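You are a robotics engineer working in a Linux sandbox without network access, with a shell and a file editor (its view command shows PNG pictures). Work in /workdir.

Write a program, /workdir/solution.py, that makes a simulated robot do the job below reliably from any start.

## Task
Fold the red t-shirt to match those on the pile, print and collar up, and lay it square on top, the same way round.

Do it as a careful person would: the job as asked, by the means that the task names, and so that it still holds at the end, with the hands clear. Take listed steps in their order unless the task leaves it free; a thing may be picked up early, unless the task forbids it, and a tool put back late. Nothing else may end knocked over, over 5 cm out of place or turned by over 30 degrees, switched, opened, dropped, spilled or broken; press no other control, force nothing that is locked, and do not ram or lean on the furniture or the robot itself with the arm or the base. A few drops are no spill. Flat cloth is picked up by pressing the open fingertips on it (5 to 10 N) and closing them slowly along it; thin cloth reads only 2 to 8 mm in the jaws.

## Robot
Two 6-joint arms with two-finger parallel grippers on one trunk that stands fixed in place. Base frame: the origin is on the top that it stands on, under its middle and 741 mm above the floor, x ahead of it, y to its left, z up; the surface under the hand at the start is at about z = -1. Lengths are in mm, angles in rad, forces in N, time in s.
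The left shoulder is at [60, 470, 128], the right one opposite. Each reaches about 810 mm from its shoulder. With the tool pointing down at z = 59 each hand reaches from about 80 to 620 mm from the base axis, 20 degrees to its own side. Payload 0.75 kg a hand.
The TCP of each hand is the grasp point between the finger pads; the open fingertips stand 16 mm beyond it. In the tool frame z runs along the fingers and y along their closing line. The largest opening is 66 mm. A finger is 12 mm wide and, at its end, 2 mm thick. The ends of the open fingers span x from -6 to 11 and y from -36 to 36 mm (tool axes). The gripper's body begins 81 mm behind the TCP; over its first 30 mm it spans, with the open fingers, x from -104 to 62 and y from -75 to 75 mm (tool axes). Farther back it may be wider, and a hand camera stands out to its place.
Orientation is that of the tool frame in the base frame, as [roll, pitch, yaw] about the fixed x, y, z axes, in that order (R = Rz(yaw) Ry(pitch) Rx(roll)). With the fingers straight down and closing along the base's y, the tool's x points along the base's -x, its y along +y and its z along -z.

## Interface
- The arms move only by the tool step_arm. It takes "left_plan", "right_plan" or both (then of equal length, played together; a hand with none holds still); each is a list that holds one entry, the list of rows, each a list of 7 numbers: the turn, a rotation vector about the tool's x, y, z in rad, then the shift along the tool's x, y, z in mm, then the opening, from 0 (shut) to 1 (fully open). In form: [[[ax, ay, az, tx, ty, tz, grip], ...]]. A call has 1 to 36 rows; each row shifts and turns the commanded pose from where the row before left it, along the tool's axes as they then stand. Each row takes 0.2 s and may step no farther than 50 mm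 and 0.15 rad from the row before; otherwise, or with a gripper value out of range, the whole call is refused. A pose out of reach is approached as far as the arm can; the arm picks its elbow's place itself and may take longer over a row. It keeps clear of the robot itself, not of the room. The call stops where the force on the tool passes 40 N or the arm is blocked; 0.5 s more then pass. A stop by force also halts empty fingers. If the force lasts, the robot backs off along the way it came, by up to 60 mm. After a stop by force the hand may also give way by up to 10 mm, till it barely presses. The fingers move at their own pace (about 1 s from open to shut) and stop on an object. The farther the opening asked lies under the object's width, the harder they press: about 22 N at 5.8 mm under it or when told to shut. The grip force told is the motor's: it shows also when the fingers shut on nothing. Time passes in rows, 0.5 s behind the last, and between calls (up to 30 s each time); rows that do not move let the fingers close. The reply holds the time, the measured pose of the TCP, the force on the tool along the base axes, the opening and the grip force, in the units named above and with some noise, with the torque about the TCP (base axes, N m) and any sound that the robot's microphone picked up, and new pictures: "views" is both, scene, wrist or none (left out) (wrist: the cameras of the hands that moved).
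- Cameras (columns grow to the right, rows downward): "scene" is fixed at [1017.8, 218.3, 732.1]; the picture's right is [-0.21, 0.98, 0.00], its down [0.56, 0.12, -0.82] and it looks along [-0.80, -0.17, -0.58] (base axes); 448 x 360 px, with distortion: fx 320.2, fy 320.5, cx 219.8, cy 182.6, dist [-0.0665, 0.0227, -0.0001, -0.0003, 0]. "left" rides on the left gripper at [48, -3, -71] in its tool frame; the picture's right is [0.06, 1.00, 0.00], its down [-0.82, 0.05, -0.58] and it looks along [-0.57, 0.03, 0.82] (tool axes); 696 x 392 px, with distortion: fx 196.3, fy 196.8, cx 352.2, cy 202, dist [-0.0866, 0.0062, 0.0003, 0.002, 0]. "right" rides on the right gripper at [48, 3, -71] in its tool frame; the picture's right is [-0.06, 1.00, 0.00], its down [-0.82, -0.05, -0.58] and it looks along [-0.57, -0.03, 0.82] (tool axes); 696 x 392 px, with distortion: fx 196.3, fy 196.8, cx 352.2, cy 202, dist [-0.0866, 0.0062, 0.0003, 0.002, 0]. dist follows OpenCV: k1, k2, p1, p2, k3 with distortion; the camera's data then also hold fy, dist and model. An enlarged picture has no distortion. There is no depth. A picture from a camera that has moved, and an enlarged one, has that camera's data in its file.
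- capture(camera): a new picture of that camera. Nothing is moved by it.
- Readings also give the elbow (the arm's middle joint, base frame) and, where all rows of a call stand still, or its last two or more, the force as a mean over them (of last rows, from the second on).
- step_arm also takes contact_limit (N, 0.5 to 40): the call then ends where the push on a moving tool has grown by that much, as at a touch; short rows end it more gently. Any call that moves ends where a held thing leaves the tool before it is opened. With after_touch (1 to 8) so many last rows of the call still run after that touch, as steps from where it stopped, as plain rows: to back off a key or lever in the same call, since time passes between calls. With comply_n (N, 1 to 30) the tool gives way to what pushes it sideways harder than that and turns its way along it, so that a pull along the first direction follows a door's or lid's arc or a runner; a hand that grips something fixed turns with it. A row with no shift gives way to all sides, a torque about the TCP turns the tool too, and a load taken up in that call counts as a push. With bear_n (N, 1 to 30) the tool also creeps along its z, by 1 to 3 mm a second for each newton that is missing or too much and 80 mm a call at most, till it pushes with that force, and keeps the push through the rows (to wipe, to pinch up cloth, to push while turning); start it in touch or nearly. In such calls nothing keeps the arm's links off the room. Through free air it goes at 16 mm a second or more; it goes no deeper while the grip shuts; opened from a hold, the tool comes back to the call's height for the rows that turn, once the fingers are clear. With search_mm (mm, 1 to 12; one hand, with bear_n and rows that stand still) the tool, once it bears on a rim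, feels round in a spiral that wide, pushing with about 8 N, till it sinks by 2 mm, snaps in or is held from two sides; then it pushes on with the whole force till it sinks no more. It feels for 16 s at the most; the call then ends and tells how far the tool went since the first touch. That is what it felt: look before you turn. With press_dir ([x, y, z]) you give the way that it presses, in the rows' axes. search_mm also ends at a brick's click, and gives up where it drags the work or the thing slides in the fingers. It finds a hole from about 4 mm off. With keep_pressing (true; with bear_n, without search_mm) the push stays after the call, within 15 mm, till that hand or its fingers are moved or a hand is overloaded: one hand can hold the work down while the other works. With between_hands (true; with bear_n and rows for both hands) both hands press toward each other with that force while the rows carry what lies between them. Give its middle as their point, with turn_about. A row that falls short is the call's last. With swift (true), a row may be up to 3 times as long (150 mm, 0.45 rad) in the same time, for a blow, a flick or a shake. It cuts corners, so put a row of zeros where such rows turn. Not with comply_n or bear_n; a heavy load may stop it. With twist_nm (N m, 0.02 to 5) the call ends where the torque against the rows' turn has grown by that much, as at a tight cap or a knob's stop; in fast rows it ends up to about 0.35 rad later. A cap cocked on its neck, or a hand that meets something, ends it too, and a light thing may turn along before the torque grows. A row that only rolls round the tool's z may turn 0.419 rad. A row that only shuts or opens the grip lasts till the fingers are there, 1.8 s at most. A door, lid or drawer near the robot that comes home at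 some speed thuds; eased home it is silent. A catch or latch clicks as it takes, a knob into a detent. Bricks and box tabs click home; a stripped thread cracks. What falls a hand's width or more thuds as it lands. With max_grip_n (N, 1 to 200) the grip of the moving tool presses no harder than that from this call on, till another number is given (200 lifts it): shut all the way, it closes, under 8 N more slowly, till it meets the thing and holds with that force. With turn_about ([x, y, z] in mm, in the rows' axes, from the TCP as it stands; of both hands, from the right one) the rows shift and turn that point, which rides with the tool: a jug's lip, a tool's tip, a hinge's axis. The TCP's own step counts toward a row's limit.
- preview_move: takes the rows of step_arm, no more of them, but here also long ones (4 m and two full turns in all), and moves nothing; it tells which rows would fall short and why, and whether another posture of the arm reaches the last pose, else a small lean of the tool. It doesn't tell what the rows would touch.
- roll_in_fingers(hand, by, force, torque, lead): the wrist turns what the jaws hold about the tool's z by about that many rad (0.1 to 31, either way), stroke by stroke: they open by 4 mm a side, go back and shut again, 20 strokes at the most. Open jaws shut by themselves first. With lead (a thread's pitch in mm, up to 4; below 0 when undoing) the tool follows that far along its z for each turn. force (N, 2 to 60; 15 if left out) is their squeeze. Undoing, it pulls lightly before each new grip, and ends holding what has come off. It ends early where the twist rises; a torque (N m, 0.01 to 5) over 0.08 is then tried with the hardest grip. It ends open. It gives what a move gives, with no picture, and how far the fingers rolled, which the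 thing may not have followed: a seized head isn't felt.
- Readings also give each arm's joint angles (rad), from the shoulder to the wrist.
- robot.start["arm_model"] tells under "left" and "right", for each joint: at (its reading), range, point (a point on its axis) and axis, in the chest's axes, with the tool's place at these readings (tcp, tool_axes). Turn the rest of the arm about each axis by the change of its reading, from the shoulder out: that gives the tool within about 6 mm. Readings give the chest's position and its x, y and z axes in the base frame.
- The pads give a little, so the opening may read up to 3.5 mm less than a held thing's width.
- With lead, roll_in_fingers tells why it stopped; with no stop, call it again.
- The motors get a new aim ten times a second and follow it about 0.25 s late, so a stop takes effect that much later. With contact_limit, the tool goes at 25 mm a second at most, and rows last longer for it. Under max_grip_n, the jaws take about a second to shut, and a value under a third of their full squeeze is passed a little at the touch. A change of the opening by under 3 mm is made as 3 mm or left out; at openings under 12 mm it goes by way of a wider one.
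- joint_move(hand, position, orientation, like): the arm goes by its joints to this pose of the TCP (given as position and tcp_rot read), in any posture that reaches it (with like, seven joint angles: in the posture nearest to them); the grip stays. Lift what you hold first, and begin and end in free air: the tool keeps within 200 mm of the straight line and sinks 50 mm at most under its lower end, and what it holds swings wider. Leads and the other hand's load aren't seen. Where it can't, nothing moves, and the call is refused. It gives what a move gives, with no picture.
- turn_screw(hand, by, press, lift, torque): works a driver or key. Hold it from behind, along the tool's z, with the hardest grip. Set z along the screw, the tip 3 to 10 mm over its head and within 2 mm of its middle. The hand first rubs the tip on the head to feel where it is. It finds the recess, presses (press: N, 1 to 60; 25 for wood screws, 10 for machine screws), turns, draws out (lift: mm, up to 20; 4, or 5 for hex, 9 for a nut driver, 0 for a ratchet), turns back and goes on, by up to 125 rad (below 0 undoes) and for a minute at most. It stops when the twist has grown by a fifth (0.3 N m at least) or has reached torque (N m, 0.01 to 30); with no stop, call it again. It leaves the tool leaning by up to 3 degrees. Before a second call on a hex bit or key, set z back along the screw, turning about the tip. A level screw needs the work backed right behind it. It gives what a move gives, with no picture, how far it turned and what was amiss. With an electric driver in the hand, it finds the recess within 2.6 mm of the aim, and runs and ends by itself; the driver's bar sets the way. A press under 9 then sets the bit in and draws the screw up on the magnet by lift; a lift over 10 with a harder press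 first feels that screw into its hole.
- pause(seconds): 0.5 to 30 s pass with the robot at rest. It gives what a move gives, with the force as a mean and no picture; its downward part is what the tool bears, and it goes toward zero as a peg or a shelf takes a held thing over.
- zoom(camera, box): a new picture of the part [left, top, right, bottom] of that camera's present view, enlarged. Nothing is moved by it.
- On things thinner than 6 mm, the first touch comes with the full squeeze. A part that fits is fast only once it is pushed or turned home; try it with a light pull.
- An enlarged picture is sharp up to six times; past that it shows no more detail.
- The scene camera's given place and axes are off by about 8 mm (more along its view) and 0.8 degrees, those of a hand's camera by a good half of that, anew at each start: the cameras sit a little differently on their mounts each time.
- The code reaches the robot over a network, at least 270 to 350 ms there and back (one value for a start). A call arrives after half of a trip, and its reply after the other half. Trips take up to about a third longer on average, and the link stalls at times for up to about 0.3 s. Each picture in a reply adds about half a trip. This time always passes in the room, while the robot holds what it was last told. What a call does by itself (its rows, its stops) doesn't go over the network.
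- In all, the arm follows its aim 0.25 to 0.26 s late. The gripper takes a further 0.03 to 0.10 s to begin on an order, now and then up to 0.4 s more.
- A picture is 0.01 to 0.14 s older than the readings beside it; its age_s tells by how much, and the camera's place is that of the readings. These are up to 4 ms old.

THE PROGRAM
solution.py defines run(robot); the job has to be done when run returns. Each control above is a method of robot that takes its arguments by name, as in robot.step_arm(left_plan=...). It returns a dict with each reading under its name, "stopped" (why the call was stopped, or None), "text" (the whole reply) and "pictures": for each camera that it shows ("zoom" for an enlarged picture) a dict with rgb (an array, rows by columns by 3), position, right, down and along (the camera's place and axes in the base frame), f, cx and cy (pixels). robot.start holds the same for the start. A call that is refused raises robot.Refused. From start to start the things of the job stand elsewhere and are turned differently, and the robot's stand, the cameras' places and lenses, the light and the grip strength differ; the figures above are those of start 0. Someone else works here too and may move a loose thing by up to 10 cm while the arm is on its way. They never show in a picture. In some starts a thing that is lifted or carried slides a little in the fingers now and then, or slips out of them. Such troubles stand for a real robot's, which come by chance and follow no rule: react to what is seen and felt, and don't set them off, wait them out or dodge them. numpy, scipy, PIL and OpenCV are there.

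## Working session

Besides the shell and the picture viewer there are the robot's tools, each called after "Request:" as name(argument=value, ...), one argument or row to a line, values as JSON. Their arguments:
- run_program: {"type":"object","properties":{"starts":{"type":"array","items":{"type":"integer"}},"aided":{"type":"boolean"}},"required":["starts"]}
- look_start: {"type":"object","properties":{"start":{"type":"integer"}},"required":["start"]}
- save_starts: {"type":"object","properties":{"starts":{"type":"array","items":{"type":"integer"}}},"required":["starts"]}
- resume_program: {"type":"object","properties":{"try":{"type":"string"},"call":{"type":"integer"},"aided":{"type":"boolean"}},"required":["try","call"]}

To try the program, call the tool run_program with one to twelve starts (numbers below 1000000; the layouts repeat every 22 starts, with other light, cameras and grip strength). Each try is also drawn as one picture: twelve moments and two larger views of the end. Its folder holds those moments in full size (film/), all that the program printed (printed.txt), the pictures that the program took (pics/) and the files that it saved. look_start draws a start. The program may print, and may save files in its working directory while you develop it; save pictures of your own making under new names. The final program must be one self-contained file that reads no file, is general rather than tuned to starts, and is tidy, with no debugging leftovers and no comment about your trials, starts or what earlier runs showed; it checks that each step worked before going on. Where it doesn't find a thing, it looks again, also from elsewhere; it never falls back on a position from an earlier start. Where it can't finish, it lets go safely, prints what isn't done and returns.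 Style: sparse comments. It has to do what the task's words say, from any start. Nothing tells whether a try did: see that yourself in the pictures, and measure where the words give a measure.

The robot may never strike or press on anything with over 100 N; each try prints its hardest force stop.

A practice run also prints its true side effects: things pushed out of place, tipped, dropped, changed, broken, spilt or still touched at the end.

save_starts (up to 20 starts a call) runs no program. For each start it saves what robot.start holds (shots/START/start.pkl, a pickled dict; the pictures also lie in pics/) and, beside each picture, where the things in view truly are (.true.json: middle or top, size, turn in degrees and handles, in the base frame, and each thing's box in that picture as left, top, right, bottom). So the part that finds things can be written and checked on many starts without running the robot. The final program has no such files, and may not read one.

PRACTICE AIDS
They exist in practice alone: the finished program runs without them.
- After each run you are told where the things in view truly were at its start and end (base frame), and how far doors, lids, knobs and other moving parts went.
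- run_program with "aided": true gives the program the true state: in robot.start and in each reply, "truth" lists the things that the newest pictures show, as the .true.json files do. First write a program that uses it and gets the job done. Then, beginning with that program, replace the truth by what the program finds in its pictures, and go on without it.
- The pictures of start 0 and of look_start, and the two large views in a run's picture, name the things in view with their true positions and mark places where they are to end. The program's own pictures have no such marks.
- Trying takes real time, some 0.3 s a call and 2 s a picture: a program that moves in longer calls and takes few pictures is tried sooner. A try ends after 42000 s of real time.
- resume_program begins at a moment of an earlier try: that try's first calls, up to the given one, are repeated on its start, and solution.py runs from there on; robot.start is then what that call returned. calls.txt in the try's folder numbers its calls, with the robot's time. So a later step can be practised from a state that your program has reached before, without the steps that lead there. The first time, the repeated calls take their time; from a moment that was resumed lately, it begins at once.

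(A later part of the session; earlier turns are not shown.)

```bash
cd /workdir && cat src/c_work.py
```

```text
# ---------------------------------------------------------------- looking and handling

# Poses of the left hand as x, y, z, yaw and lean; the right hand mirrors them.
SURVEY = [(250, 440, 270, 0, 0), (250, 300, 280, -0.7, 0), (350, 200, 400, 0, 0.6), (330, 150, 190, 0, 0),
          (330, 150, 190, 1.6, 0), (330, 400, 190, 1.6, 0), (250, 300, 280, 1.05, 0), (490, 320, 190, 0, 0)]
OVERVIEW = [(420, 280, 280, 0, 0), (210, 280, 290, 0, 0), (300, 200, 410, 2.1, 0.6)]
HOVER, BITE, EMPTY = 125.0, 29.0, 0.6


class TipGrip:
    """The fingers close across a tip. They lean away from the heap, narrow side to it, and so take nothing else."""

    tilt, leeway, follow, thickness = 0.0, 0.8, 0.0, (EMPTY, 6.2)

    def __init__(self, tip, turn):
        self.point, self.outward, self.turn = tip[0] - 17 * tip[1], tip[1], turn
        self.ways = [heading(angle_of(self.outward) + np.pi / 2)]

    def stance(self, way, skew):
        """Where the middle of the jaws comes down, and their opening."""
        return self.point, 0.72

    def dislike(self, yaw, lean):
        return 2 * abs(lean - 0.3) if heading(yaw) @ self.outward < 0 else 1.2 + 2 * abs(lean + 0.5)


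class EdgeGrip:
    """One finger comes down on the point, a bite inside an edge, and the other, a little lower, beside the edge.

    They close along one of the ways, give or take leeway; afterwards the hand turns by turn.
    """

    tilt, turn, follow, thickness = 0.06, 0.0, 0.0, (EMPTY, 12.0)

    def __init__(self, point, *ways, bite=BITE, leeway=0.55):
        self.point, self.ways, self.outward, self.bite, self.leeway = point, ways, ways[0], bite, leeway

    def stance(self, way, skew):
        span = (self.bite + 12) / np.cos(skew)
        return self.point + span / 2 * heading(angle_of(way) + skew), span / JAWS

    @staticmethod
    def dislike(yaw, lean):
        return 2 * abs(lean)


class LayerGrip(EdgeGrip):
    """The hand follows as it closes, so the inner finger stays put while the outer one scoops up every layer."""

    tilt, follow, thickness = 0.2, 15.0, (3.0, 14.0)


class Bench:
    """The arms, and what they know of the table, the pile and the shirt."""

    def __init__(self, robot):
        self.arms = Arms(robot)
        self.errors, self.level, self.floor = np.zeros(30), -4.0, None
        self.table, self.walled, self.fixed = None, False, STAND_BALLS
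        self.views = self.cloth = self.ink = self.mask = self.pile = self.home = self.moved = None
        self.stacked = False
        self.yaws, self.misses, self.trim = {}, {}, dict.fromkeys(HANDS, 0.0)

    def pictures(self):
        return [View(c, self.arms.reply).correct(self.errors) for c in self.arms.reply["pictures"]]

    def tour(self, poses, hands=HANDS):
        views = []
        for x, y, z, yaw, lean in poses:
            points = {h: [x, y * SIDE[h], z] for h in hands}
            self.arms.travel({h: reaching(h, p, yaw * SIDE[h], 1, lean * heading(bearing(h, p))) for h, p in points.items()},
                             views="both" if (x, y, z, yaw, lean) == poses[-1] else "wrist")
            views += self.pictures()
            if (x, y, z, yaw, lean) == OVERVIEW[1]:
                self.arms.resync()
        return views

    def survey(self, ahead):
        """Calibrates arms and cameras, and finds the table, the pile and the shirt."""
        self.errors, self.pile = np.zeros(30), None
        views = self.tour([(x + ahead, y + ahead, *rest) for x, y, *rest in SURVEY] + OVERVIEW)
        self.errors, self.level = calibrate(views)
        self.arms.set_offsets({"left": self.errors[:6], "right": self.errors[12:18]})
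        self.table = find_table(views, self.level)
        self.walled = is_walled(views, self.table, self.level)
        if self.walled:
            self.fixed = np.r_[STAND_BALLS, [[*self.table.place([0, self.table.length / 2 + 10 + 1e5]), 0, 1e5]]]
            dbg("walled")  #D
        dbg_keep("calibration", (self.errors, self.level, vars(self.table)))  #D
        latest = depth_in(cloth_map(views[-7:], self.level + 6)[0]) > 10
        dbg("stale views", [i for i, v in enumerate(views) if is_missing(v, latest, self.level)])  #D
        self.interpret([v for v in views[:-7] if not is_missing(v, latest, self.level)] + views[-7:])
        if not self.mask.any():
            raise Setback("no shirt in view")
        self.home = Box(self.pile.centre, self.pile.angle)
        self.feel_table()

    def feel_table(self):
        """Sets the fingertips gently on a bare spot, to learn at what height each hand reads the table."""
        spots = {}
        for h in HANDS:
            ring = SHOULDER[h][:2] + np.concatenate([r * heading(np.linspace(-1.5, 1.5, 41)).T for r in (290, 350, 410)])
            room = np.min([self.room(ring), -sample(depth_in(self.mask), ring), 190 - abs(ring[:, 1] * SIDE[h] - 330) / 1.5], axis=0)
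            spots[h] = np.array([*ring[room.argmax()], self.level, 0, 0, 0, 0.6])
        self.arms.travel(self.over(spots, HOVER))
        self.arms.run([{h: shifted(s, (0, 0, 14)) for h, s in spots.items()} | {"step": 25},
                       {h: shifted(s, (0, 0, -12)) for h, s in spots.items()} | {"step": 1.5}], contact_limit=25)
        felt = {h: np.clip(self.arms.measured(h)[2], self.level - 9, self.level + 3) for h in HANDS}
        dbg("felt", {h: round(z - self.level, 1) for h, z in felt.items()})  #D
        self.floor = np.mean(list(felt.values()))
        self.arms.move(self.over(spots, HOVER))

    def look(self, closely_at=None, track_pile=True):
        views = self.tour(OVERVIEW)
        if closely_at is not None:
            x, y = closely_at
            views += self.tour([(max(x + dx, 260), max(abs(y) + dy, 60), 200, 0, 0) for dx, dy in ((-40, -90), (90, 0), (-40, 90))],
                               HANDS[:1] if y > 0 else HANDS[1:])
        self.interpret(views, track_pile)

    def interpret(self, views, track_pile=True):
        self.views = views
        self.cloth, self.ink = cloth_map(views, self.level + 6)
        if track_pile:
            self.find_pile()
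        rest = blobs(morph(self.cloth & (self.pile.distance(GRID) > 12), cv2.MORPH_OPEN, 8), 12000)
        self.mask = rest[0] if rest else np.zeros_like(self.cloth)
        dbg("look", _n[0], "area", area(self.mask), "pile", self.pile.centre.round(), np.degrees(self.pile.angle).round(), round(self.pile.width), round(self.pile.length), round(self.pile.height - self.level), self.pile.own(self.pile.print).round())  #D
        dbg_map("look", views, self.level + 6, [self.mask], [self.pile, self.table], [t[0] for t in tips(self.mask)] if rest else [])  #D

    def find_pile(self):
        known = (self.pile.height, self.pile.angle) if self.pile else ()
        tops = [folded_top(self.views, blob, self.level, *known) for blob in blobs(self.cloth, 30000) if area(blob) < 90000]
        tops = [t for t in tops if t and t.height > self.level + 25 and area(t.mask ^ (t.distance(GRID) < 0)) < 0.2 * area(t.mask)
                and (self.pile is None or np.linalg.norm(t.centre - self.pile.centre) < 170)]
        if tops and self.moved == "pile":
            self.home = Box(self.home.centre + tops[0].centre - self.pile.centre, self.home.angle + tops[0].angle - self.pile.angle)
        if tops:
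            self.set_pile(tops[0])
        if self.pile is None:
            raise Setback("no pile in view")

    def set_pile(self, pile):
        self.pile = pile
        steps = np.linspace(-0.45, 0.45, 6)
        spots = pile.place(np.array(list(itertools.product(steps * pile.width, steps * pile.length))))
        self.arms.obstacles = np.r_[self.fixed, [[*p, pile.height - 36, 28] for p in spots]]

    def table_room(self, points):
        """How far points lie from the table's edge and the robot."""
        return np.min([-self.table.distance(points), np.linalg.norm(points, axis=-1) - 60,
                       *(Box(SHOULDER[h][:2], 0, 216, 210).distance(points) for h in HANDS)], axis=0)

    def room(self, points):
        return np.minimum(self.table_room(points), self.pile.distance(points) - 20)

    def cramped(self, hand, points):
        """By how much points lie too near the trunk or a wall, or too far behind the trunk, for a hand."""
        behind = np.where(points[..., 1] * SIDE[hand] > 60, 90, 120) - points[..., 0]
        wall = self.walled * (self.table.own(points)[..., 1] - self.table.length / 2 + 70)
        return np.max([160 - np.linalg.norm(points, axis=-1), behind, wall], axis=0).clip(0)

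    def pinches(self, hand, grip):
        """States that set both fingertips down at a grip, as (cost, state, the arm's balls)."""
        ahead = bearing(hand, grip.point)
        ground = self.floor + (self.pile.distance(grip.point) < 0) * (self.pile.height - self.level + 4)
        for (rank, way), turn, lean in itertools.product(enumerate(grip.ways), np.radians(np.arange(0, 360, 15)),
                                                         np.linspace(-0.8, 0.8, 17)):
            skew = wrap(2 * turn) / 2
            if abs(skew) > grip.leeway:
                continue
            yaw = ahead + wrap(angle_of(way) + np.pi / 2 + turn - ahead)
            middle, opening = grip.stance(way, skew)
            state = np.array([*middle, ground, yaw, *lean * heading(yaw) - grip.tilt * heading(angle_of(way) + skew), opening])
            balls = None if inverse(hand, shifted(state, (0, 0, 22)), 1) is None else arm_balls(hand, state, self.arms.obstacles)
            if balls is not None:
                outward = SIDE[hand] * (yaw + grip.turn)
                twist = max(abs(outward + 0.9) - 2.6, 0) + 0.05 * abs(outward - 1.2)
                yield 0.8 * rank + 0.6 * abs(skew) / grip.leeway + grip.dislike(yaw, lean) + twist, state, balls

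    def apart(self, wished, least=0.0):
        """States at the wished points that are in reach, with the wrists leaning apart as far as they need to."""
        middle = np.mean([s[:2] for s in wished.values()], axis=0)
        for kept, spread in [*itertools.product((1, 0.5, 0), least + np.arange(0, 0.7, 0.07)), (1, 0)]:
            states = {h: reaching(h, s[:3], s[3], s[6], kept * s[4:6] + spread * unit(middle - s[:2])) for h, s in wished.items()}
            if self.arms.fits(states, 22):
                break
        return states

    def holding(self, points, yaws, lean=(0, 0), spread=0.0, **pace):
        """A stop for shut hands, with heights above the table."""
        return self.apart({h: np.array([*p[:2], min(p[2] + self.floor, 235 + 1.3 * reach(h, p)), yaws[h], *lean, 0])
                           for h, p in points.items()}, spread) | pace

    def plan(self, grips, *legs, dearest=5.0):
        """The cheapest pinch from which the hands can follow the stops that the legs give for their yaws, or None."""
        options = [(sum(o[0] for o in choice), {h: o[1] for h, o in zip(grips, choice)})
                   for choice in itertools.product(*(list(self.pinches(h, g)) for h, g in grips.items()))
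                   if len(choice) < 2 or gap(choice[0][2], choice[1][2]) > 18]
        idle, tried = {h: self.aside(h) for h in HANDS if h not in grips}, []
        why = []  #D
        for cost, states in sorted(options, key=lambda o: o[0]):
            yaws = {h: s[3] + grips[h].turn for h, s in states.items()}
            if cost > dearest or len(tried) > 40 or tried.count(yaws) > 1:
                continue
            tried.append(yaws)
            try:
                stops = [self.over(states, 25)] + [stop for leg in legs for stop in leg(yaws)]
                if self.arms.is_free([self.over(states, HOVER)], idle | states) and self.arms.is_free(stops, idle | states):
                    dbg("plan", round(cost, 2), len(why), why[:1], {h: s.round(2).tolist() for h, s in states.items()})  #D
                    return states
                why.append(dbg_why(self.arms, stops, idle | states))  #D
            except Setback as e:  #D
                why.append(str(e))  #D
            except Setback:
                pass
        dbg("no plan", (len(options), [(h, g.point.round().tolist(), len(list(self.pinches(h, g)))) for h, g in grips.items()]), *[f"\n   {np.round(list(y.values()), 1)} {w}" for y, w in zip(tried, why)][::12])  #D
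        return None

    @staticmethod
    def aside(hand):
        return reaching(hand, [260, 480 * SIDE[hand], 290], 0, 1)

    def over(self, states, height, opening=None):
        return self.apart({h: shifted(s, (0, 0, height), opening) for h, s in states.items()})

    def check_unmoved(self, views):
        """Neither the shirt nor the pile may be missing where they were last seen, unless that was just looked into."""
        before, self.moved = self.moved, None
        for name, mask, height in (("pile", self.pile.mask, self.pile.height - 6), ("shirt", self.mask, self.level + 6)):
            if name != before and any(is_missing(v, mask, height) for v in views):
                self.moved = name
                raise Setback(f"the {name} has been moved")

    def close_on(self, states, grips):
        """Presses the open fingertips down, shuts them and lifts them a little. Returns why that ended early, or None."""
        arms = self.arms
        above = {h: shifted(s, (0, 0, np.sin(grips[h].tilt) * s[6] * JAWS / 2 + 14)) for h, s in states.items()}
        arms.move(self.over(states, 45), above | {"step": 16})
        down = {}
        for h, s in above.items():
            # The arm is softer the farther it reaches, so there the aim lies deeper.
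            depth = (np.interp(reach(h, s), [180, 270, 400, 500, 600, 800], [-1.5, 1.7, 3.8, 5.9, 8.5, 15])
                     - 4 * min(abs(s[4:6] @ heading(s[3])), 0.35) - np.clip(arms.lag(h)[2], -4, 1))
            down[h] = shifted(s, (*0.7 * arms.lag(h)[:2].clip(-8, 8), -14 - depth))
        arms.run([{h: shifted(s, (0, 0, self.trim[h])) for h, s in down.items()} | {"rows": 5}])
        self.misses |= {h: (arms.measured(h) - s)[:2] for h, s in states.items()}
        scooping = any(grips[h].follow for h in states)
        for again in (False, True, True):
            shut = {h: shifted(s, (*-grips[h].follow * grips[h].outward, self.trim[h] - 3 * scooping), 0) for h, s in down.items()}
            why = arms.run([shut | {"rows": 6 if scooping else 1}] + [{"rows": 4}] * (scooping or again) + [self.over(shut, 30)])
            if why is None or "force" not in why:
                break
            for h in down:
                self.trim[h] += 1.5 * (f"{h} hand" in why)
        for h in down:
            if arms.width(h) < EMPTY:
                self.trim[h] = max(self.trim[h] - 1, -2)
        return why

    def pinch(self, states, grips):
        """Takes hold of the cloth. A hand that gets too much or too little tries once more, farther out or in."""
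        arms = self.arms
        arms.travel({h: self.aside(h) for h in HANDS} | self.over(states, HOVER), views="wrist")
        dbg_map("hover", self.pictures(), self.level + 6, [self.mask], [s[:2] + np.outer([-1, 1], 33 * s[6] * heading(s[3] + np.pi / 2)) for s in states.values()])  #D
        self.check_unmoved(self.pictures())
        self.yaws = {h: s[3] + grips[h].turn for h, s in states.items()}
        why = self.close_on(states, grips)
        excess = {h: np.sign(arms.width(h) - np.clip(arms.width(h), *grips[h].thickness)) for h in states}
        shifts = {h: 7 * excess[h] * grips[h].outward for h in states if excess[h]}
        if shifts:
            dbg("REGRIP", excess)  #D
            arms.move({h: shifted(arms.state[h], (0, 0, -10)) for h in shifts},
                      {h: shifted(states[h], (0, 0, 14)) for h in shifts} | {"rows": 4})
            why = self.close_on({h: shifted(states[h], (*shift, 0)) for h, shift in shifts.items()}, grips)
            self.misses |= {h: self.misses[h] + shift for h, shift in shifts.items()}
        self.check_held(why)

    def check_held(self, why):
        for h in self.yaws:
            if not EMPTY < self.arms.width(h) < 15:
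                raise Setback(f"the {h} hand does not hold the cloth")
        if why:
            raise Setback(f"a move ended early: {why}")

    def carry(self, *stops, **options):
        options["views"] = "both"  #D
        self.check_held(self.arms.run(stops, **options))

    def let_go(self, brush=None, narrow=()):
        """Opens the fingers, brushes the edge between them flat, and draws them out along their length."""
        states, stops = {h: self.arms.state[h] for h in self.yaws}, []
        brush = brush or dict.fromkeys(states, (0, 0))
        for shift, pace in ((lambda h, s: (0, 0, 15 * abs(tool_axes(s)[2, 1])), {}), (lambda h, s: 0, {"rows": 2}),
                            (lambda h, s: (*brush[h], VAR['narrow_rise'] if h in narrow else 12), {"step": 16}),
                            (lambda h, s: -40 * tool_axes(s)[:, 2], {"step": 20}), (lambda h, s: (0, 0, HOVER - 40), {})):
            states = self.apart({h: drawn_in(h, shifted(s, shift(h, s), VAR['narrow'] if h in narrow and len(stops) < 3 else 0.45))
                                 for h, s in states.items()})
            stops.append(states | pace)
        self.arms.run(stops)
        self.yaws = {}

    def put_down(self):
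        """After a setback: lowers what is still held onto the free middle of the table, and lets go."""
        states = {h: self.arms.state[h] for h in self.yaws}
        held = [s for h, s in states.items() if self.arms.width(h) > EMPTY and s[2] > self.floor + 80]
        with contextlib.suppress(Setback):
            if held:
                shift = [300, -80 * np.sign(self.pile.centre[1])] - np.mean(held, axis=0)[:2]
                middle = np.mean(list(states.values()), axis=0)[:2]
                goals = {h: drawn_in(h, shifted(s, (*shift + 0.15 * (middle - s[:2]), 0)), 700) for h, s in states.items()}
                self.arms.run([self.holding({h: (max(s[0], 220), s[1], max(share * (s[2] - self.floor), 30)) for h, s in goals.items()},
                                            {h: s[3] for h, s in states.items()}, step=30) for share in (0.8, 0)])
            if states:
                self.let_go()
        shut = {h: shifted(self.arms.state[h], opening=0.6) for h in HANDS if self.arms.width(h) < 20}
        if shut:
            self.arms.run([shut])
        self.yaws = {}
```

```bash
cd /workdir && sed -n 255,324p src/d_job.py; cat src/z_dbg.py; cat dev/build.py; cat dev/e5.py
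```

```text
    def fold_side(self, flank):
        """Folds the second side in by its hem corner and cuff, so that the shirt is as wide as the pile."""
        sleeve_hand, hem_hand = self.hands
        out, up = flank.own(GRID[self.mask]).T
        cuff = flank.place([out.max() - 38, up[abs(out - out.max() + 25) < 5].mean()])
        grips = {hem_hand: EdgeGrip(edge_near(self.mask, flank.place([0, BITE])) - BITE * flank.out, flank.out, -flank.up),
                 sleeve_hand: EdgeGrip(cuff, flank.out, bite=34)}
        held = {h: flank.own(grip.point) for h, grip in grips.items()}
        rungs = np.arange(30, flank.length - 50, 10)
        slope, far = theilslopes([out[abs(up - r) < 5].min() for r in rungs], rungs, method="joint")[:2]
        creases = {h: far + slope * p[1] + self.strip_width for h, p in held.items()}
        held[sleeve_hand][1] += 6

        def swing(yaws):
            return [self.holding({h: (*flank.place([creases[h] + (p[0] - creases[h]) * np.cos(angle), p[1]]),
                                      18 + 12 * (h == sleeve_hand) * angle / np.pi + 0.7 * (p[0] - creases[h]) * np.sin(angle))
                                  for h, p in held.items()}, yaws, 0.16 * angle * flank.out, step=30)
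                    for angle in np.radians([50, 90, 130, 160, 180])]

        dbg("fold_side", held, creases)  #D
        if not self.handle(grips, swing, brush={hem_hand: -38 * flank.out, sleeve_hand: -28 * flank.out}, narrow=[hem_hand]):
            return False
        self.collar_way, self.folds = flank.angle, 2
        return True

    def sides_at(self, box, up):
        """Where the shirt's two sides lie across a box."""
        own = box.own(GRID[self.mask])
        return np.percentile(own[abs(own[:, 1] - up) < 8, 0], [0.5, 99.5])

    def fold_in_half(self, strip, hands, shift):
        """Lifts the shoulders, which draws the hem within reach, and lays them a little beyond it."""
        own, bite, jut = strip.own(GRID[self.mask]), 36, VAR['jut']
        collar, hem = np.percentile(own[:, 1], 99.8), -strip.length / 2
        near_first = sorted(self.sides_at(strip, collar - 65) + [17, -17], key=lambda a: a * strip.across[0])
        held = {h: np.array([a, own[abs(own[:, 0] - a) < 4, 1].max() - bite]) for h, a in zip(hands, near_first)}
        grips = {h: EdgeGrip(strip.place(p), strip.up, bite=bite, leeway=0.3) for h, p in held.items()}
        line, shift = np.mean([p[1] for p in held.values()]), shift * np.sign(strip.across[0])
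        fold_edge = np.linspace([-strip.width / 2, (hem + collar - jut) / 2], [strip.width / 2, (hem + collar - jut) / 2], 7)
        draw = next(d for d in range(0, 355, 5) if self.pile.distance(strip.place(fold_edge + [0, d])).min() < 32
                    or max(reach(h, strip.place([p[0], hem + d])) for h, p in held.items()) < 585 or d == 350
                    or max(reach(h, strip.place(p + [0, d - 135])) for h, p in held.items()) > 750 and d > 150)

        def at(aside, up, z, slope, yaws, lean=0.0):
            """A stop for the middle of the line between the hands, where the cloth rises toward the collar by slope."""
            return self.holding({h: (*strip.place([1.047 * p[0] + aside, up + (p[1] - line) * np.cos(slope)]),
                                     z + (p[1] - line) * np.sin(slope)) for h, p in held.items()}, yaws, lean * strip.up, step=31)

        def lift(yaws):
            return [at(shift / 2, line, 100, 0.7, yaws), at(shift, line + draw - 125, 225, 1.2, yaws)]

        def lay(yaws, end=hem + draw, aside=shift):
            return [at(aside + (shift - aside) * back / 290, end - jut + collar - line + back, z, slope, yaws, lean)
                    for back, z, slope, lean in ((275, 110, 1.9, 0), (110, 100, 2.6, 0.1), (25, 60, 2.95, 0.2), (0, 27, np.pi, 0.3))]

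        dbg("fold_in_half", strip.centre.round(), round(strip.width), round(strip.length), collar, held, draw, jut)  #D
        if not self.take(grips, lift, lay):
            return False
        self.carry(*lift(self.yaws), views="both")
        across, up = strip.own(GRID[cloth_map(self.pictures(), self.level + 8)[0]]).T
        near_hem, end, aside = (abs(across - shift / 2) < strip.width / 2 + 35) & (abs(up - hem - draw) < 90), hem + draw, shift
        if area(near_hem) > 3000:
            end = np.percentile(up[near_hem], 4)
            sides = np.percentile(across[near_hem & (up < end + 50)], [2, 98])
            aside = sides.mean() - np.mean(near_first) if abs(np.ptp(sides) - strip.width) < 30 else shift
        dbg("hem end", hem + draw, end, aside)  #D
        dbg_map("drawn", self.pictures(), self.level + 8, [cloth_map(self.pictures(), self.level + 8)[0]], [strip.place([[-120, end], [120, end]])])  #D
        self.carry(*lay(self.yaws, end, aside))
        self.let_go(dict.fromkeys(HANDS, -VAR['flop'] * strip.up))
        self.collar_way, self.folds = strip.angle + np.pi, 3


# ======================= development only
import os, pickle, time, traceback, inspect
_log, _t0, _n, _vf = [], time.time(), [0], [None]
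np.set_printoptions(suppress=True, linewidth=200)


def dbg(*a):
    if _vf[0] is None:
        print(*a)
    else:
        print(*a, file=_vf[0], flush=True)


def dbg_move(arms, hands, n):
    o = arms.reply
    known = ("t:", "left_", "right_", "chest", "left joints allow", "right joints allow")
    who = [f.function for f in inspect.stack(0)[2:6] if f.function not in ("move", "travel", "run")][:2]
    dbg(f"[{_n[0]}] {'<'.join(who)} t={o['t']} real={time.time() - _t0:.0f} rows={n}", 
        *[l[:110] for l in o["text"].split("\n") if not l.startswith(known)],
        *[f"| {h[0]} {arms.state[h][:3].round().astype(int)} e{(arms.measured(h) - arms.state[h])[:3].round().astype(int)} F{np.round(o[h + '_force']).astype(int)} w{o[h + '_gripper_width']}" for h in hands])


def dbg_why(arms, stops, start):
    for i, stop in enumerate(stops):
        for row in arms.path([stop], start=start):
            if not arms.fits(row):
                bad = [h + (" ik" if inverse(h, row[h]) is None else " hit") for h in HANDS if arm_balls(h, row[h], arms.obstacles) is None]
                return f"stop {i} {bad or 'each other'} " + str({h: row[h].round(1).tolist()[:6] for h in HANDS})
        start = row
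    return "hover"


def truth(name="red t-shirt"):
    for n, what, kw, o in _log[::-1]:
        for x in o.get("truth", []):
            if x["name"] == name:
                return x


def mosaic(views, height):
    acc, ws = np.zeros(GRID.shape[:2] + (3,)), np.zeros(GRID.shape[:2])
    for v in views:
        rgb, clear, one, steep = v.from_above(height, v.data["rgb"], v.clear, np.ones_like(v.grey))
        w = ((clear > .99) + 1e-4 * (one > .99)) * np.clip(steep, 0, 1) ** 14
        acc += rgb * w[..., None]; ws += w
    return (acc / (ws[..., None] + 1e-30)).astype(np.uint8)[..., ::-1].copy()


def dbg_map(name, views, height, masks=(), lines=(), points=()):
    im = cv2.resize(mosaic(views, height), None, fx=2, fy=2, interpolation=cv2.INTER_CUBIC)
    px = lambda p: np.round(((np.asarray(p)[..., :2] - CORNER) / CELL * 2 + .5)[..., ::-1]).astype(np.int32)
    for m, col in zip(masks, [(0, 255, 0), (255, 128, 0), (255, 255, 255)]):
        cs = cv2.findContours(m.astype(np.uint8), cv2.RETR_LIST, cv2.CHAIN_APPROX_NONE)[0]
        cv2.polylines(im, [c * 2 for c in cs], True, col, 1)
    for l in lines:
        if isinstance(l, Box):
            l = l.place(np.array([[0, 1], [1, 1], [1, -1], [-1, -1], [-1, 1], [0, 1], [0, .7]]) * [l.width / 2, l.length / 2])
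        cv2.polylines(im, [px(l)], True, (255, 255, 0), 1)
    for p in points:
        cv2.circle(im, tuple(map(int, px(p))), 4, (0, 255, 255), 1)
    for x in range(-100, 750, 100):
        for y in range(-700, 750, 100):
            cv2.drawMarker(im, tuple(map(int, px([x, y]))), (0, 0, 0) if x and y else (255, 0, 0), cv2.MARKER_CROSS, 5, 1)
    if _vf[0] is not None:
        cv2.imwrite(f"m{_n[0]:03d}_{name}.jpg", im)
    return im


class _Spy:
    def __init__(self, robot):
        self.robot, self.start = robot, robot.start
        self.keep("start", {}, robot.start)

    def keep(self, what, kw, o):
        o = dict(o)
        o["pictures"] = {c: {**{k: v for k, v in p.items() if k != "rgb"}, "jpg": cv2.imencode(".png", p["rgb"][..., ::-1])[1]} for c, p in o.get("pictures", {}).items()}
        _log.append((_n[0], what, kw, o))
        with open("log.pkl", "ab") as f:
            pickle.dump(_log[-1], f)

    def __getattr__(self, what):
        if what == "Refused":
            return self.robot.Refused
        def call(**kw):
            _n[0] += 1
            o = getattr(self.robot, what)(**kw)
            self.keep(what, kw, o)
            return o
        return call


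def dbg_keep(name, value):
    if _vf[0] is not None:
        with open("log.pkl", "ab") as f:
            pickle.dump((_n[0], name, value, {}), f)


_done = []


def dbg_job(job):
    if _vf[0] is None:
        return
    VAR.update(globals().get("VARS", {}).get(int(os.getcwd().split("start")[-1]), {}))
    for name in "shake_out draw_in spread_out turn_over fold_side fold_in_half stack shove".split():
        def wrapped(*a, f=getattr(job, name), name=name, **k):
            _done.append(name.replace("fold_", "").split("_out")[0].split("_over")[0] + "!")
            if f(*a, **k):
                _done[-1] = _done[-1][:-1]
                return True
            _done.pop()
            return False
        setattr(job, name, wrapped)
    globals().get("tweak", lambda job: None)(job)


def dbg_enough(job):
    return time.time() - _t0 > VAR.get("limit", 3600) and job.folds < VAR.get("least", 2) or time.time() - _t0 > VAR.get("limit", 3600) + 1200


def dbg_end(job):
    job.arms.run([{"left": job.arms.state["left"], "right": job.arms.state["right"]}], views="both")
    print(*_done, job.arms.reply["t"])


_run = globals().get("run")


def run(robot):
    _vf[0] = open("verbose.txt", "w")
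    try:
        (globals().get("experiment") or _run)(_Spy(robot))
    except Exception:
        dbg(traceback.format_exc())
        print("CRASH", traceback.format_exc().splitlines()[-1][:200])
    print(f"real {time.time() - _t0:.0f} s")
import sys,re,glob
"""python3 dev/build.py [final | experiment file]"""
arg=sys.argv[1] if len(sys.argv)>1 else None
parts=[open(f).read().rstrip('\n')+'\n' for f in sorted(glob.glob('/workdir/src/[a-y]_*.py'))]
src='\n\n'.join(parts)
if arg=='final':
    src=''.join(l for l in src.splitlines(True) if not l.rstrip().endswith('#D'))
else:
    if arg: src+='\n\n'+open(arg).read()
    src+=open('/workdir/src/z_dbg.py').read()
compile(src,'solution.py','exec')
open('/workdir/solution.py','w').write(src)
print(len(src.splitlines()),'lines')
VARS = {}
VAR['limit'] = 3000


def tweak(job):
    inspect_ = job.inspect
    def patted():
        inspect_()
        if not job.stacked:
            return
        pile, arms = job.pile, job.arms
        t0 = truth()
        ways = {h: SIDE[h] * np.sign(pile.across[1]) for h in HANDS}
        def at(a, u, z, step=25):
            st = {}
            for h in HANDS:
                p = pile.place([ways[h] * a, u]); ahead = bearing(h, p)
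                yaw = ahead + wrap(angle_of(ways[h] * pile.across) + np.pi - ahead)
                st[h] = np.array([*p, job.floor + 42 + z, yaw, *(-0.45 * ways[h] * pile.across), 0.6])
            return job.apart(st) | {"step": step}
        try:
            arms.travel({h: s for h, s in at(50, 0, 90).items() if h in HANDS})
            if int(os.getcwd().split("start")[-1]) % 2 == 0:
                arms.move(*[at(50, u, z) for u in (30, -25, -80) for z in (52, 14, 14, 52)], at(50, -80, 120))
            else:
                arms.move(at(45, 10, 50), at(45, 10, 24), at(60, -95, 22, 10), at(60, -95, 120))
            job.look(pile.centre, track_pile=False)
            dbg_map("pat", job.views, job.level + 56, [], [pile])
            t1 = truth()
            dbg("PAT", t0["top_z"], t1["top_z"], *[pile.own(np.array(t["corners"])[:, :2]).round().tolist() for t in (t0, t1)])
        except Setback as e:
            dbg("PAT failed", e)
    job.inspect = patted
```

```bash
cd /workdir && cat src/a_arm.py
```

```text
"""Spread a crumpled t-shirt, fold it like those on the pile and lay it on top of them.

Lengths are in mm and angles in rad, in the base frame. A hand's state is the array
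[x, y, z, yaw, lean x, lean y, opening] of its fingertips: they point down, turned by yaw, then tipped toward lean.
"""
import contextlib
import itertools

import cv2
import numpy as np
from scipy import ndimage
from scipy.optimize import minimize
from scipy.spatial.transform import Rotation
from scipy.stats import theilslopes

HANDS = ("left", "right")
SIDE = {"left": 1, "right": -1}
SHOULDER = {h: np.array([60.0, 470.0 * SIDE[h], 128.0]) for h in HANDS}
UPPER_ARM, FOREARM, HAND, CRANK = 305.9, 300.0, 216.0, 0.196
STRETCHED = 598.0
JOINT_MIN = np.array([-3.0, -1.75, 0.08, -2.9, 0.2, -2.98])
JOINT_MAX = np.array([3.0, 1.2, 3.05, 2.9, 2.14, 2.98])
FINGERTIP, JAWS = 16.0, 66.0
DOWN = np.diag([-1.0, 1.0, -1.0])
HAND_BALLS = np.array([[0, 25, -26, 16], [0, -25, -26, 16], [0, 35, -71, 28], [0, -35, -71, 28],
                       [0, 50, -116, 32], [0, -50, -116, 32], [36, 0, -116, 30], [-72, 0, -121, 38],
                       [0, 0, -166, 45], [0, 0, -216, 42]], float)
STAND_BALLS = np.array([[0, 0, 20, 58]] + [[0, 0, z, 40 if z < 130 else 25] for z in range(70, 900, 30)]
                       + [[x, y * side, 15, 35] for side in (1, -1) for along in range(0, 170, 24)
                          for x, y in ((140 - along, 387), (140, 387 + along))], float)


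class Setback(Exception):
    """A step did not work, and the shirt has to be looked at again."""


def wrap(angle):
    return (angle + np.pi) % (2 * np.pi) - np.pi


def heading(angle):
    return np.array([np.cos(angle), np.sin(angle)])


def angle_of(v):
    return np.arctan2(v[1], v[0])


def unit(v):
    return v / max(np.linalg.norm(v), 1e-9)


def rot_y(a):
    return np.array([[np.cos(a), 0, np.sin(a)], [0, 1, 0], [-np.sin(a), 0, np.cos(a)]])


def rot_z(a):
    return np.array([[np.cos(a), -np.sin(a), 0], [np.sin(a), np.cos(a), 0], [0, 0, 1]])


# ---------------------------------------------------------------- arm geometry

def lean_matrix(lean):
    turn = rot_z(angle_of(lean))
    return turn @ rot_y(-np.hypot(*lean)) @ turn.T


def tool_axes(state):
    return lean_matrix(state[4:6]) @ rot_z(state[3]) @ DOWN


def bearing(hand, point):
    return angle_of(np.asarray(point[:2]) - SHOULDER[hand][:2])


def reach(hand, points):
    return np.linalg.norm(np.asarray(points)[..., :2] - SHOULDER[hand][:2], axis=-1)


def state_of(hand, point, axes, opening):
    lean = unit(axes[:2, 2]) * np.arccos(np.clip(-axes[2, 2], -1, 1))
    ahead = bearing(hand, point)
    yaw = ahead + wrap(angle_of((lean_matrix(lean).T @ axes @ DOWN)[:, 0]) - ahead)
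    return np.array([*point, yaw, *lean, opening])


def forward(hand, q):
    """A point on each joint's axis, those axes, the fingertips and the tool's axes."""
    waist = rot_z(q[0])
    fore = waist @ rot_y(q[1] + q[2])
    tool = fore @ rot_z(q[3]) @ rot_y(q[4])
    elbow = SHOULDER[hand] + UPPER_ARM * (waist @ rot_y(q[1] + CRANK))[:, 2]
    wrist = elbow + FOREARM * fore[:, 2]
    points = np.array([SHOULDER[hand], SHOULDER[hand], elbow, wrist, wrist, wrist])
    axes = np.array([waist[:, 2], waist[:, 1], waist[:, 1], fore[:, 2], tool[:, 1], tool[:, 2]])
    return points, axes, wrist + HAND * tool[:, 2], tool @ rot_z(q[5])


def inverse(hand, state, spare=0.0):
    """Joint angles for a state, or None. With spare = 1 they keep a little way from all limits."""
    tool = tool_axes(state)
    wrist = state[:3] - HAND * tool[:, 2] - SHOULDER[hand]
    span = np.linalg.norm(wrist)
    if not 90 < span < STRETCHED - 8 * spare or np.hypot(*wrist[:2]) < 50:
        return None
    line = np.arccos(wrist[2] / span)
    upper = line - np.arccos((UPPER_ARM ** 2 + span ** 2 - FOREARM ** 2) / (2 * UPPER_ARM * span))
    fore = line + np.arccos((FOREARM ** 2 + span ** 2 - UPPER_ARM ** 2) / (2 * FOREARM * span))
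    m = (rot_z(angle_of(wrist)) @ rot_y(fore)).T @ tool
    q = np.array([angle_of(wrist), upper - CRANK, fore - upper + CRANK, angle_of(m[:, 2]),
                  np.arccos(np.clip(m[2, 2], -1, 1)), np.arctan2(m[2, 1], -m[2, 0])])
    return q if np.all((q > JOINT_MIN + 0.04 * spare) & (q < JOINT_MAX - 0.04 * spare)) else None


def reaching(hand, point, yaw, opening, lean=(0, 0)):
    """The state at a point that leans as wished, and to or from the shoulder only as far as the arm needs."""
    ahead = bearing(hand, point)
    for away, roll in itertools.product(sorted(np.arange(-15, 45) * 0.04, key=abs), (2.8, 2.6, 2.4)):
        state = np.array([*point, ahead + np.clip(yaw - ahead, -roll, roll), *(lean + away * heading(ahead)), opening])
        if inverse(hand, state, 1) is not None:
            return state
    raise Setback(f"the {hand} hand cannot reach {np.round(point)}")


def shifted(state, by=(0, 0, 0), opening=None):
    return np.array([*(state[:3] + by), *state[3:6], state[6] if opening is None else opening])


def drawn_in(hand, state, farthest=775.0):
    away = state[:3] - SHOULDER[hand]
    return shifted(state, -unit(away) * max(np.linalg.norm(away) - farthest, 0))


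def gap(a, b):
    return (np.linalg.norm(a[:, None, :3] - b[:, :3], axis=2) - a[:, None, 3] - b[:, 3]).min()


def arm_balls(hand, state, obstacles):
    """Balls that cover the hand and forearm, or None if they are out of reach or touch something."""
    q = inverse(hand, state)
    if q is None:
        return None
    joints = forward(hand, q)[0]
    tool = HAND_BALLS.copy()
    tool[:4, 1] += np.sign(tool[:4, 1]) * JAWS / 2 * max(state[6] - 0.62, 0)
    tool[:, :3] = state[:3] + tool[:, :3] @ tool_axes(state).T
    balls = np.r_[tool, np.c_[np.linspace(joints[2], joints[3], 8)[:-1], np.full(7, 38)]]
    own = np.r_[np.c_[np.linspace(joints[1], joints[2], 6), [55, 35, 30, 30, 30, 35]],
                [[*SHOULDER[hand][:2] - [10, 0], 25, 125]]]
    clear = min(gap(balls, obstacles), gap(tool, own), (tool[4:, 2] - tool[4:, 3]).min())
    return balls if clear > 5 else None


def joint_readings(hand, reply):
    mirror = -SIDE[hand]
    return np.delete(reply[hand + "_joint angles"], 2) * [mirror, 1, 1, mirror, 1, mirror]


def read_pose(hand, reply):
    axes = Rotation.from_euler("xyz", reply[hand + "_tcp_rot"]).as_matrix()
    return reply[hand + "_position"] + FINGERTIP * axes[:, 2], axes


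def joint_effect(hand, q, point):
    """Shift of a point on the tool, and turn of the tool, for a small turn of each joint (6 x 6)."""
    points, axes = forward(hand, q)[:2]
    return np.c_[np.cross(axes, point - points), axes].T


class Arms:
    """Moves the hands through true states, allowing for the joints' zero offsets."""

    def __init__(self, robot):
        self.robot = robot
        self.reply = robot.start
        self.offsets = {h: np.zeros(6) for h in HANDS}
        self.obstacles = STAND_BALLS
        self.aim, self.state = {}, {}
        for h in HANDS:
            self.restart(h, min(self.width(h) / JAWS, 1.0))

    def width(self, hand):
        return self.reply[hand + "_gripper_width"]

    def true_state(self, hand, pose, opening):
        error = joint_effect(hand, joint_readings(hand, self.reply), pose[0]) @ self.offsets[hand]
        return state_of(hand, pose[0] + error[:3], Rotation.from_rotvec(error[3:]).as_matrix() @ pose[1], opening)

    def measured(self, hand):
        return self.true_state(hand, read_pose(hand, self.reply), self.state[hand][6])

    def lag(self, hand):
        return (self.state[hand] - self.measured(hand))[:3]

    def restart(self, hand, opening):
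        self.aim[hand] = read_pose(hand, self.reply)
        self.state[hand] = self.true_state(hand, self.aim[hand], opening)

    def resync(self):
        """Where a free, lightly loaded hand rests far from its aim, a stop has left the robot with another aim."""
        for h in HANDS:
            (point, axes), (aim_point, aim_axes) = read_pose(h, self.reply), self.aim[h]
            if np.linalg.norm(point - aim_point) > 8 or Rotation.from_matrix(axes.T @ aim_axes).magnitude() > 0.04:
                dbg("RESYNC", h, point - aim_point)  #D
                self.restart(h, self.state[h][6])

    def set_offsets(self, offsets):
        self.offsets = offsets
        self.state = {h: self.true_state(h, self.aim[h], self.state[h][6]) for h in HANDS}

    def divide(self, stops, start, step, turn):
        rows = [dict(start or self.state)]
        for stop in stops:
            first = rows[-1]
            change = {h: stop.get(h, first[h]) - first[h] for h in HANDS}
            need = [max(np.linalg.norm(d[:3]) / stop.get("step", step), self.swing(first[h], d) / turn)
                    for h, d in change.items()]
            count = max(int(np.ceil(max(need))), stop.get("rows", 1))
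            rows += [{h: first[h] + change[h] * (i + 1) / count for h in HANDS} for i in range(count)]
        return rows[1:]

    def path(self, stops, start=None):
        """States of both hands, row by row. A stop may give its own "step" or its least number of "rows"."""
        rows = [{h: s if inverse(h, s) is not None else reaching(h, s[:3], s[3], s[6], s[4:6]) for h, s in row.items()}
                for row in self.divide(stops, start, 46.0, 0.135)]
        return self.divide(rows, start, 46.5, 0.14)

    @staticmethod
    def swing(state, change):
        axes = np.array([tool_axes(state + change * k) for k in np.linspace(0, 1, 7)])
        return 6 * Rotation.from_matrix(axes[:-1].transpose(0, 2, 1) @ axes[1:]).magnitude().max()

    def fits(self, states, apart=12):
        balls = [arm_balls(h, states[h], self.obstacles) for h in HANDS if h in states]
        return all(b is not None for b in balls) and (len(balls) < 2 or gap(*balls) > apart)

    def is_free(self, stops, start=None):
        try:
            return all(self.fits(stop) for stop in stops) and all(self.fits(row) for row in self.path(stops, start))
        except Setback:
            return False

    def command(self, hand, state):
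        q = inverse(hand, state)
        error = joint_effect(hand, joint_readings(hand, self.reply) if q is None else q, state[:3]) @ self.offsets[hand]
        return state[:3] - error[:3], Rotation.from_rotvec(-error[3:]).as_matrix() @ tool_axes(state)

    def encode(self, rows, hands):
        """The robot's plans for states that follow one another, and the poses in which they end."""
        plans, aim = {h + "_plan": [[]] for h in hands}, dict(self.aim)
        for row, h in itertools.product(rows, hands):
            (p0, r0), (p1, r1) = aim[h], self.command(h, row[h])
            shift = r0.T @ (p1 - p0 - FINGERTIP * (r1 - r0)[:, 2])
            numbers = [*Rotation.from_matrix(r0.T @ r1).as_rotvec(), *shift, np.clip(row[h][6], 0, 1)]
            plans[h + "_plan"][0].append([float(n) for n in numbers])
            aim[h] = p1, r1
        return plans, aim

    def would_fall_short(self, stops):
        plans = self.encode(self.path(stops)[:36], [h for h in HANDS if h in stops[0]])[0]
        return "fall short" in self.robot.preview_move(**plans)["text"]

    def run(self, stops, **options):
        """Plays the stops, and returns why the robot ended them early, or None."""
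        hands = [h for h in HANDS if any(h in stop for stop in stops)]
        rows = self.path(stops)
        while rows:
            now, rows = rows[:36], rows[36:]
            plans, aim = self.encode(now, hands)
            try:
                self.reply = self.robot.step_arm(**plans, **options | ({"views": "none"} if rows else {}))
            except self.robot.Refused as refusal:
                return f"refused: {refusal}"
            self.aim, self.state = aim, dict(now[-1])
            dbg_move(self, hands, len(now))  #D
            why = self.reply["stopped"] or ("out of reach" if "out of reach" in self.reply["text"] else None)
            if why:
                for h in hands:
                    self.restart(h, min(self.width(h) / JAWS, 1.0) if self.width(h) > 18 else 0.0)
                return why
        return None

    def move(self, *stops, **options):
        why = self.run(stops, **options)
        if why:
            raise Setback(f"a move ended early: {why}")

    def travel(self, goal, **options):
        """Takes empty hands to their goals by the first of a few simple routes that is free."""
        single = [{h: s} for h, s in goal.items()]
        back = {h: reaching(h, [300, 330 * SIDE[h], 260], s[3], s[6]) for h, s in goal.items()}
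        routes = [[goal], single, single[::-1]] + [[{**goal, h: s}, goal] for h, s in back.items()] + [[back, goal]]
        self.move(*next((r for r in routes if self.is_free(r)), routes[-1]), **options)
```

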